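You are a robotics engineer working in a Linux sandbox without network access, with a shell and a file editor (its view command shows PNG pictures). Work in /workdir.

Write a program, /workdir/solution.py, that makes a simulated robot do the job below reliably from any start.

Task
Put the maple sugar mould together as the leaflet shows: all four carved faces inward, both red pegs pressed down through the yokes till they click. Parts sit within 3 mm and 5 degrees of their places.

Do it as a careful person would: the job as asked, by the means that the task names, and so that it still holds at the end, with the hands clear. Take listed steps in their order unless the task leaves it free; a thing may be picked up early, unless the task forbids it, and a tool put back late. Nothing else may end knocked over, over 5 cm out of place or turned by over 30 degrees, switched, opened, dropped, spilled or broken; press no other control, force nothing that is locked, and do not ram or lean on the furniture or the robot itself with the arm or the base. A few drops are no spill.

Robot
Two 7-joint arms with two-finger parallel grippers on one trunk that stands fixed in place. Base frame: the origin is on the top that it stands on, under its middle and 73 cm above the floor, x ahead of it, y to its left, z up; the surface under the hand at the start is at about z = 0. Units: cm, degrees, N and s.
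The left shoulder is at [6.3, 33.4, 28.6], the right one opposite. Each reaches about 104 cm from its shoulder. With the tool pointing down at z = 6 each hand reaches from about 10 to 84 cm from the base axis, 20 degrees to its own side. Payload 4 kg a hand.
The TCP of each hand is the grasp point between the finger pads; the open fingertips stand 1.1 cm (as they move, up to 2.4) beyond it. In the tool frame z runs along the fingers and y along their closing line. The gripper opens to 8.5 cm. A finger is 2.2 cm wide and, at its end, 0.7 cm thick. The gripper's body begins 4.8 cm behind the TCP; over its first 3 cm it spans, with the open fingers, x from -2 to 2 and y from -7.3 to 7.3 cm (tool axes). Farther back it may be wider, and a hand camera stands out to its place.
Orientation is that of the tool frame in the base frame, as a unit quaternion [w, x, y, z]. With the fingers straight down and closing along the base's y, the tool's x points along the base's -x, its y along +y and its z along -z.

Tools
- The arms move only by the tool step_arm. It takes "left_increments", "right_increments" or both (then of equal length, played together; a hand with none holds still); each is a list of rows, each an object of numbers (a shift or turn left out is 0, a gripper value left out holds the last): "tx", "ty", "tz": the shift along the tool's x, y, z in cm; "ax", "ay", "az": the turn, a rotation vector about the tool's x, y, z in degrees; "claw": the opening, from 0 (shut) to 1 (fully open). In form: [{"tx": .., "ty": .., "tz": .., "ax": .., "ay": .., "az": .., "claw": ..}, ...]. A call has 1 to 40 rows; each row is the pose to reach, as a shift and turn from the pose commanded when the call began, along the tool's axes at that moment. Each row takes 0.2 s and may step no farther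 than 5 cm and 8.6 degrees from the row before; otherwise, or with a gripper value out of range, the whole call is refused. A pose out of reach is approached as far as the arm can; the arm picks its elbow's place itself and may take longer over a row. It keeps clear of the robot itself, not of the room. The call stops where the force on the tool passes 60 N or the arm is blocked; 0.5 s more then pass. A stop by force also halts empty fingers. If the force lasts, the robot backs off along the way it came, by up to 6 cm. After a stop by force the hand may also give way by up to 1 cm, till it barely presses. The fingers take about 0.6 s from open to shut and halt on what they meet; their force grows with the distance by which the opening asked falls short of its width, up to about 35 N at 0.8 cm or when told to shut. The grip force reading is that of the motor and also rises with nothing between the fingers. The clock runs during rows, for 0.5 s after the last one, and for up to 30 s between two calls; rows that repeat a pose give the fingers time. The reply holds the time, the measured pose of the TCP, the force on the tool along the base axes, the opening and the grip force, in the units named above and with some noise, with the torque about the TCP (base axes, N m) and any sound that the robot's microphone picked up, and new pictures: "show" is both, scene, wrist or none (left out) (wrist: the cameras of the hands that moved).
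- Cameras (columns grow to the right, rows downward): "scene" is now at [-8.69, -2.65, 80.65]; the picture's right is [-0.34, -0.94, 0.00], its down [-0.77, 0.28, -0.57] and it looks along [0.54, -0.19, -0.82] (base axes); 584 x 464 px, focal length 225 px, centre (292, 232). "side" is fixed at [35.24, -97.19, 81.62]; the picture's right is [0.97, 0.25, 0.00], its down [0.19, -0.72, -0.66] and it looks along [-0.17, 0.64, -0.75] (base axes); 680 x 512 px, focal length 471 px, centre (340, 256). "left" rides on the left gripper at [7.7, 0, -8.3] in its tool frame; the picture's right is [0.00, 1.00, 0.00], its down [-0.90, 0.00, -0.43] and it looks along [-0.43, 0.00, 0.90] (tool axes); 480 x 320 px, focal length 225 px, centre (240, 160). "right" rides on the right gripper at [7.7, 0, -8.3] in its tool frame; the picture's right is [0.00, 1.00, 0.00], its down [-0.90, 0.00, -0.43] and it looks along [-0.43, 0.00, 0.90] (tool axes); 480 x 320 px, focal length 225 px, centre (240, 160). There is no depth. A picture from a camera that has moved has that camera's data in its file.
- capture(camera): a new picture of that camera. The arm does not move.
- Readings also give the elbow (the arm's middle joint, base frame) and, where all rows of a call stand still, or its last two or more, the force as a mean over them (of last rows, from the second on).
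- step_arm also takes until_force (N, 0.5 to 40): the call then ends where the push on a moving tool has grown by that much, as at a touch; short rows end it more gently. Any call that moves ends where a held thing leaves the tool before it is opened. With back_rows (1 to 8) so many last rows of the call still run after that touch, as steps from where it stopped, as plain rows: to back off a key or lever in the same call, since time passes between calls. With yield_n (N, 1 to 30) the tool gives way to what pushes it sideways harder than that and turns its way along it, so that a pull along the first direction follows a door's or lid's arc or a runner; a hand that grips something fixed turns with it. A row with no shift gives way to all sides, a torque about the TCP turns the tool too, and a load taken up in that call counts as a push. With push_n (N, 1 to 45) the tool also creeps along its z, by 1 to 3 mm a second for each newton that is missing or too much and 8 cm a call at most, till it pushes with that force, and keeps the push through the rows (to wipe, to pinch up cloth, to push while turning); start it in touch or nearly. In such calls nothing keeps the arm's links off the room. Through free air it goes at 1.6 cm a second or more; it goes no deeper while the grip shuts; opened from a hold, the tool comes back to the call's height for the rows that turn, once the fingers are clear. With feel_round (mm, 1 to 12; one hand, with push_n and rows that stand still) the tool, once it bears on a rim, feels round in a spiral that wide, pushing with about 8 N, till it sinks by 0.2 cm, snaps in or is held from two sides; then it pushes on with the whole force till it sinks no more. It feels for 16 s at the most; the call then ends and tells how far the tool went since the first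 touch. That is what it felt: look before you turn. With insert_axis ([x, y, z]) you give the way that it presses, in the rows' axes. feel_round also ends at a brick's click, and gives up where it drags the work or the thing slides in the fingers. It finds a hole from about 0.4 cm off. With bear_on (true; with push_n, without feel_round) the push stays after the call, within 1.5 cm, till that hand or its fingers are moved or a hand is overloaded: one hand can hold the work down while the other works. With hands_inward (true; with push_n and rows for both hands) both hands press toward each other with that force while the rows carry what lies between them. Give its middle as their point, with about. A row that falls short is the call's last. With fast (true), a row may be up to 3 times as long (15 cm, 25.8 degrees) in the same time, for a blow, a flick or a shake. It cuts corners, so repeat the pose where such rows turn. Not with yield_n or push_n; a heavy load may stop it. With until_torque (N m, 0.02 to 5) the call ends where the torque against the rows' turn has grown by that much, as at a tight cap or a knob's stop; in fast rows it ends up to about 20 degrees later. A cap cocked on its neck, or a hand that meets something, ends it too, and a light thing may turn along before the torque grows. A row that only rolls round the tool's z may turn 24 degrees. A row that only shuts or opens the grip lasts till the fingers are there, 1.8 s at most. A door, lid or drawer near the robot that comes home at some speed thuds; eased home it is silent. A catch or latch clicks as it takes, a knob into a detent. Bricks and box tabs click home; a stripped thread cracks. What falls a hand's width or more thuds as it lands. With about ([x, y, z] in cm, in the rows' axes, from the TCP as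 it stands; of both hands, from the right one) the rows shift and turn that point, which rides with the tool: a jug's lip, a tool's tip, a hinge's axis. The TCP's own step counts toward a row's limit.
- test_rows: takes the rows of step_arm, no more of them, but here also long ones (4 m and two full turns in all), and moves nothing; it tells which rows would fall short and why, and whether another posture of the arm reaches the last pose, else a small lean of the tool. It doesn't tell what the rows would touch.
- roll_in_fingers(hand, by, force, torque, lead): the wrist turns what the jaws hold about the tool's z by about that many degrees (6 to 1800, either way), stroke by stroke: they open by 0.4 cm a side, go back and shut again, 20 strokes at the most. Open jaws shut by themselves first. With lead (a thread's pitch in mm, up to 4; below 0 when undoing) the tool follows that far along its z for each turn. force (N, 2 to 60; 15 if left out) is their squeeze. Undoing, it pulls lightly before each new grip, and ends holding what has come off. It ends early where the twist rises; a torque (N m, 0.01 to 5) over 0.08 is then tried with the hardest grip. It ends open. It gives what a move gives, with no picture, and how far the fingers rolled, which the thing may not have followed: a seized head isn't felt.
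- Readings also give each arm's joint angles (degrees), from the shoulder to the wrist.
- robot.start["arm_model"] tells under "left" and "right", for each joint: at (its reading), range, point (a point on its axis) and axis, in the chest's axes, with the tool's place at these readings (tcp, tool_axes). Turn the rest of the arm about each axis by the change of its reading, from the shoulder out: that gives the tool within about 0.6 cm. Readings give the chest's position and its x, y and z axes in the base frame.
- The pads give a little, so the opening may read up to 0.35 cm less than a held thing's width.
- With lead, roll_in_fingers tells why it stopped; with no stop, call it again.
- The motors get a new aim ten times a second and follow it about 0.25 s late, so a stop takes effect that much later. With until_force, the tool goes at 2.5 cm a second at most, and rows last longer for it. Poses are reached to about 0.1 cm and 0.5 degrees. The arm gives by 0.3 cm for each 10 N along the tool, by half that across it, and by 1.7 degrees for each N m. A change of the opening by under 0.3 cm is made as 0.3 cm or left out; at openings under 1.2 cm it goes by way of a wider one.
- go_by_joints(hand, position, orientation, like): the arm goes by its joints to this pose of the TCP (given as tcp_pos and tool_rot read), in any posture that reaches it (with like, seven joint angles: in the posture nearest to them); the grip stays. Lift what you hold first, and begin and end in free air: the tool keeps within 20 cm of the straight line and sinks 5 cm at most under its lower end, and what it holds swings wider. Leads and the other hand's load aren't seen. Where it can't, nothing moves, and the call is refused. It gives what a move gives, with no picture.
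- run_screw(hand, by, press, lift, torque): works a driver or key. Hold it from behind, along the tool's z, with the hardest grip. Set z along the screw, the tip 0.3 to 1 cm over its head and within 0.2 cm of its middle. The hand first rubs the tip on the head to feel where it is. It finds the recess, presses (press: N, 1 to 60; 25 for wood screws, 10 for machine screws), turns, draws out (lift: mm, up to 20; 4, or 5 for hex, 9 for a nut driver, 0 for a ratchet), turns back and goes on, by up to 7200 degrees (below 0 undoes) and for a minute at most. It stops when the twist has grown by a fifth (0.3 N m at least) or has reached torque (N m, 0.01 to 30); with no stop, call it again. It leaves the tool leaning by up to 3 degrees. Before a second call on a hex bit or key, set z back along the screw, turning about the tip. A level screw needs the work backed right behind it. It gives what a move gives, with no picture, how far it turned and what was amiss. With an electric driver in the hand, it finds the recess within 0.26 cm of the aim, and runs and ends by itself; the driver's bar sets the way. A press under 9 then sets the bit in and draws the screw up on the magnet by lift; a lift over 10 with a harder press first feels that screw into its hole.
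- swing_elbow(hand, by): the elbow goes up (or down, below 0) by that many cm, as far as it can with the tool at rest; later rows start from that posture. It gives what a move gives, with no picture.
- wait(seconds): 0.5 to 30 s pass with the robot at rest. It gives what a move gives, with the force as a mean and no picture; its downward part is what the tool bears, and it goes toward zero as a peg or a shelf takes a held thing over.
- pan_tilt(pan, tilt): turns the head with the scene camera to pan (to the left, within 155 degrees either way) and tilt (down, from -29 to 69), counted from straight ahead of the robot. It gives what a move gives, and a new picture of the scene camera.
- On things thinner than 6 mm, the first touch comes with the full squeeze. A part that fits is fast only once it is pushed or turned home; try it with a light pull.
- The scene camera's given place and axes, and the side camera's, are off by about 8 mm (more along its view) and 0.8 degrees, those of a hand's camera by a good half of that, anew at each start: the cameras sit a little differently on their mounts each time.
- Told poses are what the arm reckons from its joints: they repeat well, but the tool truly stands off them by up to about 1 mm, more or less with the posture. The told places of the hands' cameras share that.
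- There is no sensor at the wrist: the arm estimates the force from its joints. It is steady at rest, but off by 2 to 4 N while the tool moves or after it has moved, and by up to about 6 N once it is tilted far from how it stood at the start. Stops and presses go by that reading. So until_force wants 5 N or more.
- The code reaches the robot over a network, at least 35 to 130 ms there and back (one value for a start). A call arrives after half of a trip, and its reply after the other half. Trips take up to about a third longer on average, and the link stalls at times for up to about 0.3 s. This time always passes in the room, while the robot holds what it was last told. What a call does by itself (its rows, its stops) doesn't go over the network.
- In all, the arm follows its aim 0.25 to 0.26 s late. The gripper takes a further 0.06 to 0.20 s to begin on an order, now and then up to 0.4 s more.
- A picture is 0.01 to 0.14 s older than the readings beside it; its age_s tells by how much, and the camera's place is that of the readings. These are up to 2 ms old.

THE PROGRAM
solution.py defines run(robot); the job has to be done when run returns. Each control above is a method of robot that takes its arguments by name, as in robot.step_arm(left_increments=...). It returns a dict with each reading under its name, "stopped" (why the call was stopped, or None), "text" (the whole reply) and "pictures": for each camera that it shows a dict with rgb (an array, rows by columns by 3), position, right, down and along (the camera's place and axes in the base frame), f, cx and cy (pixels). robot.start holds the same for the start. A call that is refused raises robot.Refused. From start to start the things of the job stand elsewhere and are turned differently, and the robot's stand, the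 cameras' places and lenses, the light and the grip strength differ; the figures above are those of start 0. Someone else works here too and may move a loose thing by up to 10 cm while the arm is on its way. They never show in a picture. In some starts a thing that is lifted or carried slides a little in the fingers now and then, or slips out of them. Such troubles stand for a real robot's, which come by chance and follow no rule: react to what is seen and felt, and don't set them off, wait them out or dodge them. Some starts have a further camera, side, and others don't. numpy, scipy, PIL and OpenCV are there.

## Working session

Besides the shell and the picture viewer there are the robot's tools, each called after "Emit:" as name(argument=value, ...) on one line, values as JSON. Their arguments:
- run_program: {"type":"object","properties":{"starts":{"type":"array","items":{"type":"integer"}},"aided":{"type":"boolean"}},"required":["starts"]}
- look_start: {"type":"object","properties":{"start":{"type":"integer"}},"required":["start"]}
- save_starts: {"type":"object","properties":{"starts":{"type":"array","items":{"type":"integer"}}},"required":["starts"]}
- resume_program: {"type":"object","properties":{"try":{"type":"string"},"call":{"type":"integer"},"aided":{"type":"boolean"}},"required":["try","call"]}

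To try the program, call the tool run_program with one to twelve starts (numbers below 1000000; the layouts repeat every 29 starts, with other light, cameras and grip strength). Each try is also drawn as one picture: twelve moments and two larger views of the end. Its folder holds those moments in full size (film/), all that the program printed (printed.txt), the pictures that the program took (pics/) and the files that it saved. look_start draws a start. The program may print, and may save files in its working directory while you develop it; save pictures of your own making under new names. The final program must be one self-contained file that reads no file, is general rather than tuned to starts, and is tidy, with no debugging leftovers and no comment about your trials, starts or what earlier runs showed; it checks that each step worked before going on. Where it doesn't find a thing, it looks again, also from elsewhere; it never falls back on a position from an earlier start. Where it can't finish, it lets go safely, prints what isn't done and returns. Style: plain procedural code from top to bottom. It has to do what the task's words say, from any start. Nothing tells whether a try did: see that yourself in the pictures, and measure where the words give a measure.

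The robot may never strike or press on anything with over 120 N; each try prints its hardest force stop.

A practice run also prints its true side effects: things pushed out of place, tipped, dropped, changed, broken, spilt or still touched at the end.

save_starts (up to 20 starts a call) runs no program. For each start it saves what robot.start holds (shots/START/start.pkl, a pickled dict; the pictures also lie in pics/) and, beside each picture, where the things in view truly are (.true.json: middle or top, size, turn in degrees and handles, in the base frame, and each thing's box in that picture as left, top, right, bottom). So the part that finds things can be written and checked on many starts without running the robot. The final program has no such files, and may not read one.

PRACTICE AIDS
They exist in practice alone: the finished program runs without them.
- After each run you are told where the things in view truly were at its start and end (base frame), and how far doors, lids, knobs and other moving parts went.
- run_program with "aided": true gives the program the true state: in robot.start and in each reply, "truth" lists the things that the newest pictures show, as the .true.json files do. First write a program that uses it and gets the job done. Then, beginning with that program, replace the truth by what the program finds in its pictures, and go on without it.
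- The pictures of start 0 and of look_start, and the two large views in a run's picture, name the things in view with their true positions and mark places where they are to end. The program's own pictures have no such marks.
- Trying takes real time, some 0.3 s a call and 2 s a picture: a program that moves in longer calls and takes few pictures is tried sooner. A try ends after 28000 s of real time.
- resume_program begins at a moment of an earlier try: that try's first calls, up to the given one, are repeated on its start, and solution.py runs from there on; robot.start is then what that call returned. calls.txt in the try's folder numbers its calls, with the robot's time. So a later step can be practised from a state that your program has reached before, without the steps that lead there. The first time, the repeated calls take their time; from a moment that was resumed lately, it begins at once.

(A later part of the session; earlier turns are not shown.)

```bash
cd /workdir; cat src/1_head.py src/2_shapes.py src/3_arm.py
```

```text
"""Puts the maple sugar mould together: sides, ends, yokes and pegs, in the leaflet's order.

Lengths are in cm and angles in degrees. A pose is a 4 x 4 matrix in the base frame.
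Everything is found with the two hand cameras, by fitting the edges of known shapes.
"""
import functools
import itertools

import cv2
import numpy as np
from scipy import fft, ndimage
from scipy.spatial import cKDTree
from scipy.spatial.transform import Rotation

HANDS = ("left", "right")
STATE = {}


# ---------------------------------------------------------------- poses

def pose(shift=(0, 0, 0), turn=(0, 0, 0)):
    """A pose from a shift and a rotation vector."""
    frame = np.eye(4)
    frame[:3, :3] = Rotation.from_rotvec(turn, degrees=True).as_matrix()
    frame[:3, 3] = shift
    return frame


def twist(frame):
    """The shift and the rotation vector of a pose, as six numbers."""
    return np.r_[frame[:3, 3], Rotation.from_matrix(frame[:3, :3]).as_rotvec(degrees=True)]


def inverse(frame):
    return np.linalg.inv(frame)


def apply(frame, points):
    return np.asarray(points, float) @ frame[:3, :3].T + frame[:3, 3]


def raised(frame, height):
    return pose((0, 0, height)) @ frame


def gap(first, second):
    """How far two poses are apart: distance and angle."""
    change = twist(inverse(first) @ second)
    return np.linalg.norm(change[:3]), np.linalg.norm(change[3:])


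def pointing_down(place, yaw, tilt=0.0):
    """A tool pose with the camera looking toward yaw and the fingers tilted that way."""
    return pose(place, (0, 0, yaw)) @ pose(turn=(0, 180 - tilt, 0))


def heading(way):
    return np.degrees(np.arctan2(way[1], way[0]))


def grid(*axes):
    return np.array(list(itertools.product(*axes)), float)


def unit(vectors):
    return vectors / np.maximum(np.linalg.norm(vectors, axis=-1, keepdims=True), 1e-9)


# ---------------------------------------------------------------- shapes
# Each shape stands on its own z = 0. Carved faces look along their own -y.

def box(x, y, z):
    """A convex solid is a list of planes: outward normal and distance."""
    return np.c_[np.r_[np.eye(3), -np.eye(3)], [x[1], y[1], z[1], -x[0], -y[0], -z[0]]]


def loop(corners):
    corners = [tuple(corner) for corner in corners]
    return list(zip(corners, corners[1:] + corners[:1]))


def oblong(x, y, z):
    return loop([(x[0], y[0], z), (x[1], y[0], z), (x[1], y[1], z), (x[0], y[1], z)])


def around(count):
    angles = np.arange(count) * 2 * np.pi / count
    return np.c_[np.cos(angles), np.sin(angles), np.zeros(count)]


def ring(centre, radius):
    count = 16 if radius < 0.5 else 40
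    return loop(centre + around(count) * radius * (1 + 3.3 / count ** 2))


def cone(low, high, low_radius, high_radius):
    slope = (high_radius - low_radius) / (high - low)
    walls = np.c_[around(12)[:, :2], np.full(12, -slope), np.full(12, 0.96 * (low_radius - slope * low))]
    return np.r_[walls, [[0, 0, 1, high], [0, 0, -1, -low]]]


def is_hidden(points, eye, solids):
    """Tells for each point whether a solid stands between it and the eye."""
    height = np.einsum("nk,spk->nsp", points, solids[..., :3]) - solids[..., 3] + 0.02
    climb = np.einsum("nk,spk->nsp", eye - points, solids[..., :3]) + 1e-9
    share = -height / climb
    return (np.where(climb < 0, share, 0).max(axis=2) < np.where(climb > 0, share, 1).min(axis=2)).any(axis=1)


def is_inside(points, solids, depth=0.0):
    return (np.einsum("nk,spk->nsp", points, solids[..., :3]) < solids[..., 3] - depth).all(axis=2).any(axis=1)


def along_edges(edges, spacing):
    """Points on edges, with each one's direction and the number of its edge."""
    points, ways, numbers = [], [], []
    for number, (first, second) in enumerate(np.array(edges, float)):
        count = max(1, int(np.linalg.norm(second - first) / spacing))
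        points.append(first + np.arange(1, count + 1)[:, None] / (count + 1) * (second - first))
        ways.append(np.tile(unit(second - first), (count, 1)))
        numbers.append(np.full(count, number))
    return np.concatenate(points), np.concatenate(ways), np.concatenate(numbers)


def shape(size, edges, solids, cones=(), bulk=None, spacing=0.2):
    size = np.array(size, float)
    solids = list(solids) + [cone(*numbers) for numbers in cones]
    planes = max(map(len, solids))
    solids = np.array([np.resize(solid, (planes, 4)) for solid in solids])
    body = grid(*(np.linspace(-1, 1, int(length / 1.2) + 2) * length / 2 for length in size)) + [0, 0, size[2] / 2]
    skin = along_edges(edges, 1.0)[0]
    return {"size": size, "edges": along_edges(edges, spacing), "solids": solids, "cones": cones,
            "skin": np.r_[skin, body[is_inside(body, solids, -0.01)]],
            "bulk": bulk or [(pose((0, 0, size[2] / 2)), size / 2, 0)]}


def base_shape():
    edges = oblong((-11, 11), (-5.5, 5.5), 2.2) + oblong((-11, 11), (-5.5, 5.5), 0)
    solids = [box((-11, 11), (-5.5, 5.5), (0, 1.4)), box((-11, 11), (-2.6, 2.6), (0, 2.2))]
    for s in (1, -1):
        edges += ring((7.5 * s, 0, 2.2), 0.44)
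        edges += oblong((-10.05, 10.05), (2.6 * s, 4.2 * s), 2.2) + oblong((-10.05, 10.05), (2.6 * s, 4.2 * s), 1.4)
        solids += [box((-11, 11), sorted((4.2 * s, 5.5 * s)), (0, 2.2)),
                   box(sorted((10.05 * s, 11 * s)), (-5.5, 5.5), (0, 2.2))]
    return shape((22, 11, 2.2), edges, solids, spacing=0.3)


def side_shape():
    half_top = [(6.45, 0.75), (6.45, -0.75), (5.75, -0.75), (5.75, -0.25), (4.25, -0.25), (4.25, -0.75)]
    edges = loop([(x, y, 6.6) for x, y in half_top] + [(-x, y, 6.6) for x, y in half_top[::-1]])
    edges += oblong((-10, 10), (-0.75, 0.75), 0)
    solids = [box((-4.25, 4.25), (-0.75, 0.75), (0, 6.6)), box((-6.45, 6.45), (-0.25, 0.75), (0, 6.6))]
    for s in (1, -1):
        edges += oblong((8.55 * s, 10 * s), (-0.75, 0.75), 6.6) + oblong((6.45 * s, 8.55 * s), (-0.75, 0.75), 5.6)
        edges += [((x * s, y, low), (x * s, y, 6.6))
                  for x, low in ((10, 0.3), (8.55, 5.6), (6.45, 5.6)) for y in (0.75, -0.75)]
        edges += [((x * s, -0.75, 0.3), (x * s, -0.75, 6.6)) for x in (4.25, 5.75)]
        solids += [box(sorted((a * s, b * s)), (-0.75, 0.75), (0, top))
                   for a, b, top in ((5.75, 6.45, 6.6), (5.75, 10, 5.6), (8.55, 10, 6.6))]
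    return shape((20, 1.5, 6.6), edges, solids)


def end_shape():
    outline = [(-3.1, 0), (-3.1, 5.8), (-1.4, 7.8), (1.4, 7.8), (3.1, 5.8), (3.1, 0)]
    edges = [edge for y in (0.7, -0.7) for edge in loop([(x, y, z) for x, z in outline])]
    edges += [((x, -0.7, z), (x, 0.7, z)) for x, z in outline]
    slope = unit(np.array([2.0, 0, 1.7]))
    slopes = [[s * slope[0], 0, slope[2], slope @ (3.1, 0, 5.8)] for s in (1, -1)]
    return shape((6.2, 1.4, 7.8), edges, [np.r_[box((-3.1, 3.1), (-0.7, 0.7), (0, 7.8)), slopes]],
                 bulk=[(pose((0, 0, top / 2)), np.array([x, 0.7, top / 2]), 0)
                       for x, top in ((3.1, 6.1), (2.7, 6.7), (2.2, 7.3), (1.7, 7.8))])


def yoke_shape():
    half = [(5.6, 3), (5.6, 0), (4.2, 0), (4.2, 1), (2.6, 1), (2.6, 0)]
    outline = half + [(-x, z) for x, z in half[::-1]]
    edges = [edge for y in (1, -1) for edge in loop([(x, y, z) for x, z in outline])]
    edges += [((x, -1, z), (x, 1, z)) for x, z in outline] + ring((0, 0, 3), 0.44) + ring((0, 0, 0), 0.44)
    solids = [box(x, (-1, 1), (low, 3))
              for x, low in (((-5.6, 5.6), 1), ((-2.6, 2.6), 0), ((4.2, 5.6), 0), ((-5.6, -4.2), 0))]
    return shape((11.2, 2, 3), edges, solids)


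def peg_shape():
    edges = ring((0, 0, 9.5), 0.7) + ring((0, 0, 9.2), 1.0) + ring((0, 0, 7.7), 1.0) + ring((0, 0, 0.12), 0.27)
    bulk = [(pose((0, 0, 8.6)), np.array([0, 0, 0.9]), 1.0), (pose((0, 0, 3.85)), np.array([0, 0, 3.85]), 0.4)]
    return shape((2, 2, 9.5), edges, [], [(0.35, 7.7, 0.4, 0.4), (7.7, 9.2, 1.0, 1.0)], bulk)


def block_shape():
    edges = oblong((-4.5, 4.5), (-2.2, 2.2), 3.2) + oblong((-4.5, 4.5), (-2.2, 2.2), 0)
    edges += [((x, y, 0), (x, y, 3.2)) for x in (-4.5, 4.5) for y in (-2.2, 2.2)]
    return shape((9, 4.4, 3.2), edges, [box((-4.5, 4.5), (-2.2, 2.2), (0, 3.2))], spacing=0.3)


def vessel_shape(height, foot, rim, spout=0.0):
    bulk = [(pose((0, 0, height * (low + high) / 2)), np.array([0, 0, height * (high - low) / 2]),
             foot + (rim - foot) * high + more) for low, high, more in ((0, 0.3, 0), (0.3, 0.7, 0), (0.7, 1, spout))]
    edges = ring((0, 0, height), rim) + ring((0, 0, 0), foot)
    return shape((2 * rim, 2 * rim, height), edges, [], [(0, height, foot, rim)], bulk, 0.5)


def leaflet_shape():
    """A sheet that faces its own -y and leans back on a stand; its dark plan of the mould helps to find it."""
    lean, length = pose((0, -9.6, 0.2), (-30, 0, 0)), 30.3
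    edges = loop(apply(lean, [(-21, 0, 0), (21, 0, 0), (21, 0, length), (-21, 0, length)]))
    edges += 3 * loop(apply(lean, [(5.8, 0, 3.1), (19.5, 0, 3.1), (19.5, 0, 10.2), (5.8, 0, 10.2)]))
    front = -lean[:3, 1]
    wedge = np.r_[box((-21, 21), (-9.6, 5.6), (-1, 26.5)), [[*front, front @ lean[:3, 3]]]]
    bulk = [(lean @ pose((0, 5, length / 2)), np.array([21, 5, length / 2]), 0),
            (pose((0, 5, 10)), np.array([21.0, 5, 10]), 0)]
    return shape((42, 19.3, 26.5), edges, [wedge], bulk=bulk, spacing=1.0)


SHAPES = {"base": base_shape(), "side": side_shape(), "end": end_shape(), "yoke": yoke_shape(),
          "peg": peg_shape(), "block": block_shape(), "tumbler": vessel_shape(10.5, 2.7, 3.6),
          "pitcher": vessel_shape(19, 5.0, 6.2, 1.5), "leaflet": leaflet_shape()}


def farthest(kind, first, second):
    """How far a point of a shape moves at the most between two poses."""
    skin = SHAPES[kind]["skin"]
    return np.linalg.norm(apply(first, skin) - apply(second, skin), axis=1).max()


# A peg: the height of its head's middle, its shaft's width, and how high it stands in its place till it is pressed.
HEAD, SHAFT, PROUD = 8.6, 0.8, 0.6

# Where the parts belong, in the base's own frame and in the order of the work.
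PLACES = {"side": [pose((0, 3.4, 1.4)), pose((0, -3.4, 1.4), (0, 0, 180))],
          "end": [pose((5, 0, 2.2), (0, 0, -90)), pose((-5, 0, 2.2), (0, 0, 90))],
          "yoke": [pose((x, 0, 6), (0, 0, 90)) for x in (7.5, -7.5)],
          "peg": [pose((x, 0, 1.3)) for x in (7.5, -7.5)]}

# ---------------------------------------------------------------- the arms' geometry

UPPER_ARM, FOREARM, WRIST_TO_TCP, COLUMN = 42.08, 31.44, 30.95, 4.9
FULL_OPENING = 8.5
SWIVELS = np.arange(-70, 71, 10.0)


def read_arm_models(start):
    origin, axes = np.array(start["chest position"], float), np.array(start["chest axes"], float)
    STATE["arm"] = {}
    for hand in HANDS:
        model = start["arm_model"][hand]
        points = np.array(model["point"]) @ axes + origin
        ways = unit(np.array(model["axis"]) @ axes)
        STATE["arm"][hand] = {
            "at": np.array(model["at"]), "range": np.array(model["range"]), "points": points, "axes": ways,
            "crosses": np.cross(np.eye(3), ways[:, None]), "tcp": np.array(model["tcp"]) @ axes + origin,
            "tool": Rotation.from_matrix((np.array(model["tool_axes"]) @ axes).T).as_matrix(),
            "shoulder": np.r_[points[0, :2], points[1, 2]]}


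def forward(hand, postures):
    """Tool poses, joint places and joint axes for rows of joint angles."""
    arm = STATE["arm"][hand]
    angles = np.radians(np.atleast_2d(postures) - arm["at"])[:, :, None, None]
    count = len(angles)
    turn, shift = np.tile(np.eye(3), (count, 1, 1)), np.zeros((count, 3))
    places, axes = np.empty((count, 7, 3)), np.empty((count, 7, 3))
    turns = np.eye(3) + np.sin(angles) * arm["crosses"] + (1 - np.cos(angles)) * (arm["crosses"] @ arm["crosses"])
    for j in range(7):
        places[:, j] = turn @ arm["points"][j] + shift
        axes[:, j] = turn @ arm["axes"][j]
        turn = turn @ turns[:, j]
        shift = places[:, j] - turn @ arm["points"][j]
    tools = np.tile(np.eye(4), (count, 1, 1))
    tools[:, :3, :3], tools[:, :3, 3] = turn @ arm["tool"], turn @ arm["tcp"] + shift
    return tools, places, axes


def follow(hand, postures, tool, rounds=4):
    """Moves the joints as little as they can to reach a tool pose; also tells which postures got there."""
    postures = np.atleast_2d(postures)
    for _ in range(rounds):
        tools, places, axes = forward(hand, postures)
        turn = Rotation.from_matrix(tool[:3, :3] @ tools[:, :3, :3].transpose(0, 2, 1)).as_rotvec()
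        miss = np.c_[tool[:3, 3] - tools[:, :3, 3], 20 * turn]
        lever = np.concatenate([np.cross(axes, tools[:, None, :3, 3] - places), 20 * axes], 2)
        step = lever @ np.linalg.solve(lever.transpose(0, 2, 1) @ lever + 0.05 * np.eye(6), miss[..., None])
        postures = postures + np.degrees(step[..., 0])
    return postures, np.linalg.norm(miss, axis=1) < 0.1


def joint_room(hand, postures):
    """Degrees left to each joint's nearer end."""
    ends = STATE["arm"][hand]["range"]
    return np.minimum(postures - ends[:, 0], ends[:, 1] - postures)


def within_range(hand, postures):
    return (joint_room(hand, postures) > [8, 8, 8, 3.5, 8, 4, 8]).all(axis=-1)


def postures_for(hand, tool):
    """Joint angles that reach a tool pose, for a fan of elbow places."""
    mirror = np.diag([1.0, 1.0 if hand == "left" else -1.0, 1.0])
    wrist = mirror @ (tool[:3, 3] - WRIST_TO_TCP * tool[:3, 2] - STATE["arm"][hand]["shoulder"])
    reach = np.linalg.norm(wrist)
    if not 24 < reach < UPPER_ARM + FOREARM - 1:
        return np.zeros((0, 7))
    line = wrist / reach
    along = (UPPER_ARM ** 2 - FOREARM ** 2 + reach ** 2) / (2 * reach)
    up = unit(np.array([0, 0, 1.0]) - line * line[2])
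    swivel = np.radians(SWIVELS)[:, None]
    elbow = along * line + np.sqrt(UPPER_ARM ** 2 - along ** 2) * (
        np.cos(swivel) * up + np.sin(swivel) * np.cross(line, up))
    q1, q2 = np.arctan2(elbow[:, 1], elbow[:, 0]), np.arccos(elbow[:, 2] / UPPER_ARM)
    q1, q2 = np.r_[q1, q1 + np.pi], np.r_[q2, -q2]
    upper = Rotation.from_euler("ZY", np.c_[q1, q2])
    fore = upper.inv().apply(np.tile(unit(wrist - elbow), (2, 1)))
    q3, q4 = np.arctan2(fore[:, 1], fore[:, 0]), np.arccos(fore[:, 2])
    rest = (upper * Rotation.from_euler("ZY", np.c_[q3, q4])).inv().as_matrix() \
        @ mirror @ tool[:3, :3] @ mirror @ np.diag([-1.0, -1.0, 1.0])
    q5, q6 = np.arctan2(rest[:, 1, 2], rest[:, 0, 2]), np.arccos(np.clip(rest[:, 2, 2], -1, 1))
    q7 = np.arctan2(rest[:, 2, 1], -rest[:, 2, 0])
    postures, reached = follow(hand, np.degrees(np.c_[-q1, q2, q3, q4, q5, q6, q7]), tool)
    postures = (postures + 180) % 360 - 180
    return postures[reached & within_range(hand, postures)]


def strain(hand, postures):
    """A cost that grows as a posture twists, stretches or nears the joints' ends."""
    near = np.maximum(0, [25, 20, 25, 9, 25, 14, 25] - joint_room(hand, postures))
    return (near ** 2 @ [0.2, 0.2, 0.2, 2, 0.2, 0.6, 0.2] + 0.3 * np.abs(postures[:, 2]) + 0.2 * np.abs(postures[:, 4])
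            + np.maximum(0, np.abs(postures[:, 0]) - 100) + np.maximum(0, 40 - postures[:, 3])
            + np.maximum(0, 25 - postures[:, 5]))


def fingertip(opening):
    """How far the fingertips stand beyond the TCP."""
    return np.sqrt(5.7 ** 2 - (opening / 2 - 0.6) ** 2) - 3.3


def hand_balls(opening):
    """The gripper and wrist as balls (x, y, z, radius) in the tool frame."""
    half, tip = opening / 2, fingertip(opening)
    finger = [grid((-1.1, 0, 1.1), (half, half + 0.7), [tip], [0]),
              grid((-1.1, 0, 1.1), (half, half + 1.3), tip - np.array([0.7, 1.6, 2.6, 3.6]), [0])]
    knuckle = [np.interp(opening, (0, 3.4, 8.5), way) for way in ((4.8, 5.6, 6.1), (-6.0, -6.8, -8.3))]
    for y, z in np.linspace((half + 1.8, tip - 4.9), knuckle, 4):
        finger.append(grid((-0.7, 0.7), [y], [z], [1.3]))
    finger = np.concatenate(finger)
    return np.concatenate([
        finger, finger * [1, -1, 1, 1], grid([0], (-2.2, 0, 2.2), (-6.8, -8.5), [2.1]),
        grid([0], [0], (-12, -15, -18, -21, -24), [4.0]), grid([0], [0], (-28, -31), [5.2]),
        grid([-4.0], [0], (-9.5, -11), [2.1]), [[8.3, 0, -9.7, 2.4], [5.5, 0, -11.3, 1.2]],
        grid([6.5], (-2.7, 0, 2.7), [-14.8], [2.1])])


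def arm_balls(places):
    """Centres of balls along the upper arm and the forearm."""
    share = np.linspace(0, 1, 8)[1:, None]
    return np.concatenate([places[:, None, a] + share * (places[:, None, b] - places[:, None, a])
                           for a, b in ((1, 3), (3, 5))], 1)


# ---------------------------------------------------------------- keeping clear

def rod(first, second, radius):
    """An obstacle is a pose, half sizes and a radius that rounds it about its z."""
    first, second = np.array(first, float), np.array(second, float)
    frame = pose((first + second) / 2)
    frame[:3, :3] = Rotation.align_vectors([second - first], [[0, 0, 1]])[0].as_matrix()
    return frame, np.array([0, 0, np.linalg.norm(second - first) / 2]), radius


def fixed_robot():
    """The mast with its foot, bracket and head, and the arms' columns."""
    found = [rod((0, 0, 0), (0, 0, 8), 5.0), (pose((-2.2, 0, 9)), np.array([7.0, 0.3, 2.0]), 2.8),
             rod((0, 0, 10), (-16, 0, 75), 2.2), rod((-13, 0, 68), (-13, 0, 92), 9.0)]
    for hand in HANDS:
        x, y, z = STATE["arm"][hand]["shoulder"]
        found += [rod((x, y, 0), (x, y, z - 8), COLUMN), rod((x, y, z - 8), (x, y, z + 5), 6.3)]
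    return found


def other_hand(hand):
    return HANDS[hand == "left"]


def robot_obstacles(hand, posture=None):
    """What of the robot this hand must keep clear of, with the other arm as it is now or in a given posture."""
    other = other_hand(hand)
    tools, places, _ = forward(other, joints(other) if posture is None else posture)
    elbow, wrist = places[0, 3], places[0, 5]
    found = fixed_robot() + [rod(places[0, 1], elbow + 5 * unit(elbow - places[0, 1]), 6.5),
                             rod(elbow, wrist + 5 * unit(wrist - elbow), 6.5),
                             rod(*apply(tools[0], [(0, 0, -36), (0, 0, -17)]), 6.5),
                             rod(*apply(tools[0], [(2, 0, -17), (2, 0, 2.5)]), 9.5)]
    return [(frame, half + [0, 0, 0.5], radius + 0.5) for frame, half, radius in found]


def thing_obstacles(skip=()):
    found = []
    for thing in STATE["things"]:
        if not thing["hand"] and not any(thing is other for other in skip):
            found += [(thing["pose"] @ frame, half, radius) for frame, half, radius in SHAPES[thing["kind"]]["bulk"]]
    return found


def distance_to(obstacles, points):
    nearest = np.full(points.shape[:-1], 99.0)
    for frame, half, radius in obstacles:
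        out = np.abs((points - frame[:3, 3]) @ frame[:3, :3]) - half
        flat = np.hypot(np.maximum(out[..., 0], 0), np.maximum(out[..., 1], 0)) \
            + np.minimum(np.maximum(out[..., 0], out[..., 1]), 0) - radius
        nearest = np.minimum(nearest, np.hypot(np.maximum(flat, 0), np.maximum(out[..., 2], 0))
                             + np.minimum(np.maximum(flat, out[..., 2]), 0))
    return nearest


def tool_clearance(tools, balls, obstacles):
    """The least distance from balls that ride on the tool to the obstacles, for each tool pose."""
    tools = np.reshape(tools, (-1, 4, 4))
    points = balls[:, :3] @ tools[:, :3, :3].transpose(0, 2, 1) + tools[:, None, :3, 3]
    return (distance_to(obstacles, points) - balls[:, 3]).min(axis=1)


def surroundings():
    """The table, and the bounds that keep the arms off the walls ahead and to the left."""
    slab = np.array([200.0, 200.0, 50.0])
    return [(pose((0, 0, -50)), slab, 0), (pose((258, 0, 50)), slab, 0), (pose((0, 268, 50)), slab, 0)]


def all_obstacles(hand):
    return robot_obstacles(hand) + thing_obstacles() + surroundings()


def arm_clearance(hand, postures, balls, obstacles):
    """The least distance of the arm's links from the obstacles, and of the hand from its own upper arm."""
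    tools, places, _ = forward(hand, postures)
    centres = arm_balls(places)
    links = (distance_to(obstacles, centres[:, 2:]) - 5.2).min(axis=1)
    low = balls[balls[:, 2] > -22]
    points = low[:, :3] @ tools[:, :3, :3].transpose(0, 2, 1) + tools[:, None, :3, 3]
    way = (places[:, 3] - places[:, 1])[:, None]
    points = points - places[:, None, 1]
    share = np.clip((points * way).sum(axis=2, keepdims=True) / UPPER_ARM ** 2, 0, 1)
    own = (np.linalg.norm(points - share * way, axis=2) - low[:, 3] - 5.5).min(axis=1)
    return np.minimum(links, own)


def carried_balls(hand, opening=None):
    """The hand as it is now, with what it holds."""
    balls = hand_balls(width(hand) if opening is None else opening)
    for thing in STATE["things"]:
        if thing["hand"] == hand:
            balls = np.r_[balls, load_balls(thing["kind"], thing["held"])]
    return balls


def load_balls(kind, held):
    skin = apply(held, SHAPES[kind]["skin"])
    return np.c_[skin, np.zeros(len(skin))]


def clearance(hand, postures, balls, obstacles):
    return np.minimum(tool_clearance(forward(hand, postures)[0], balls, obstacles),
                      arm_clearance(hand, postures, balls, obstacles))


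# ---------------------------------------------------------------- moving

def call(control, **arguments):
    """Runs one of the robot's controls and keeps its readings."""
    reply = getattr(STATE["robot"], control)(**arguments)
    if "left_tcp_pos" in reply:
        STATE["reading"] = reply
    return reply


def joints(hand):
    return np.array(STATE["reading"][hand + "_joint angles"], float)


def width(hand):
    return STATE["reading"][hand + "_width"]


def force(hand):
    return np.array(STATE["reading"][hand + "_contact_force"], float)


def tool_pose(hand):
    frame = pose(STATE["reading"][hand + "_tcp_pos"])
    frame[:3, :3] = Rotation.from_quat(np.roll(STATE["reading"][hand + "_tool_rot"], -1)).as_matrix()
    return frame


def rows_through(hand, targets, stride=3.0, turn=6.0):
    """Rows that lead in straight lines through tool poses."""
    rows, origin = [], inverse(tool_pose(hand))
    last = np.eye(4)
    for target in targets:
        target = origin @ target
        change = twist(inverse(last) @ target)
        count = int(np.ceil(max(np.linalg.norm(change[:3]) / stride, np.linalg.norm(change[3:]) / turn, 1)))
        for share in np.arange(1, count + 1) / count:
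            numbers = twist(last @ pose(change[:3] * share, change[3:] * share))
            rows.append(dict(zip(("tx", "ty", "tz", "ax", "ay", "az"), map(float, numbers))))
        last = target
    return rows


def step(hand, rows, **options):
    return call("step_arm", **{hand + "_increments": rows}, **options)


def move(hand, *targets, stride=3.0, turn=6.0, **options):
    """Moves the tool in straight lines; tells whether it went all the way without a stop."""
    rows = rows_through(hand, targets, stride, turn)
    if len(rows) > 40:
        return move(hand, *targets, stride=min(stride * 1.3, 4.9), turn=min(turn * 1.3, 8.5), **options)
    reply = step(hand, rows, **options)
    return not reply["stopped"] and "out of reach" not in reply["text"]


def set_opening(hand, opening):
    step(hand, [{"claw": float(np.clip(opening / FULL_OPENING, 0, 1))}] * 2)


def joint_line(first, second):
    return np.linspace(first, second, int(np.abs(second - first).max() / 3) + 2)


def route(hand, goal):
    """Postures that lead to the goal along straight lines of the joints; empty if there is no way.

    Two trees of such lines grow from the start and from the goal till they meet.
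    """
    balls, obstacles, ends = carried_balls(hand), all_obstacles(hand), np.array([joints(hand), goal])
    room = clearance(hand, ends, balls, obstacles)

    def advance(first, second):
        line = joint_line(first, second)
        needed = np.minimum(2.5, (room - 0.3 + 0.05 * np.abs(line[:, None] - ends).max(axis=2)).min(axis=1))
        blocked = np.flatnonzero(clearance(hand, line, balls, obstacles) < needed)
        return (line[max(blocked[0] - 2, 0)], False) if len(blocked) else (second, True)

    if advance(*ends)[1]:
        return [goal]
    random = STATE["random"]
    aims = ends[0] + np.clip(random.normal(0.6, 0.7, (2500, 1)), 0, 1) * (goal - ends[0])
    aims += random.normal(size=(2500, 7)) * [30, 20, 20, 25, 20, 25, 40] * random.uniform(0.2, 1.2, (2500, 1))
    aims = aims[within_range(hand, aims) & (forward(hand, aims)[0][:, 2, 2] < -0.3)]
    trees = [[[end]] for end in ends]
    for number, aim in enumerate(aims[clearance(hand, aims, balls, obstacles) > 4][:500]):
        for tree in trees[::(-1) ** number]:
            branch = min(tree, key=lambda branch: np.linalg.norm(branch[-1] - aim))
            aim, arrived = advance(branch[-1], aim)
            tree.append(branch + [aim])
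        if arrived:
            stops, kept = trees[0][-1] + trees[1][-1][-2::-1], [0]
            while kept[-1] < len(stops) - 1:
                kept.append(next(k for k in range(len(stops) - 1, 0, -1)
                                 if k == kept[-1] + 1 or advance(stops[kept[-1]], stops[k])[1]))
            return [stops[k] for k in kept[1:]]
    return []


def go_by_joints(hand, posture, splits=2):
    """One straight line of the joints; if the robot refuses it, it is tried in halves."""
    tool = forward(hand, posture)[0][0]
    try:
        return not call("go_by_joints", hand=hand, position=tool[:3, 3].tolist(), like=posture.tolist(),
                        orientation=np.roll(Rotation.from_matrix(tool[:3, :3]).as_quat(), 1).tolist())["stopped"]
    except STATE["robot"].Refused:
        if not splits:
            return None
    return go_by_joints(hand, (joints(hand) + posture) / 2, splits - 1) and go_by_joints(hand, posture, splits - 1)


def travel(hand, goal):
    """Takes the arm to a posture. Gives True if it got there, False if it was stopped, None if there is no way."""
    arrived = None
    for stop in route(hand, goal):
        arrived = go_by_joints(hand, stop)
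        if not arrived:
            break
    return arrived


def ranked_postures(hand, tool, margin=2.0):
    """Clear postures for a tool pose, the easiest first."""
    postures = postures_for(hand, tool)
    if len(postures):
        postures = postures[clearance(hand, postures, carried_balls(hand), all_obstacles(hand)) > margin]
    return postures[np.argsort(strain(hand, postures) + 0.08 * np.abs(postures - joints(hand)).sum(axis=1))]


def go_to(hand, tool):
    return any(travel(hand, posture) for posture in ranked_postures(hand, tool)[:3])
```

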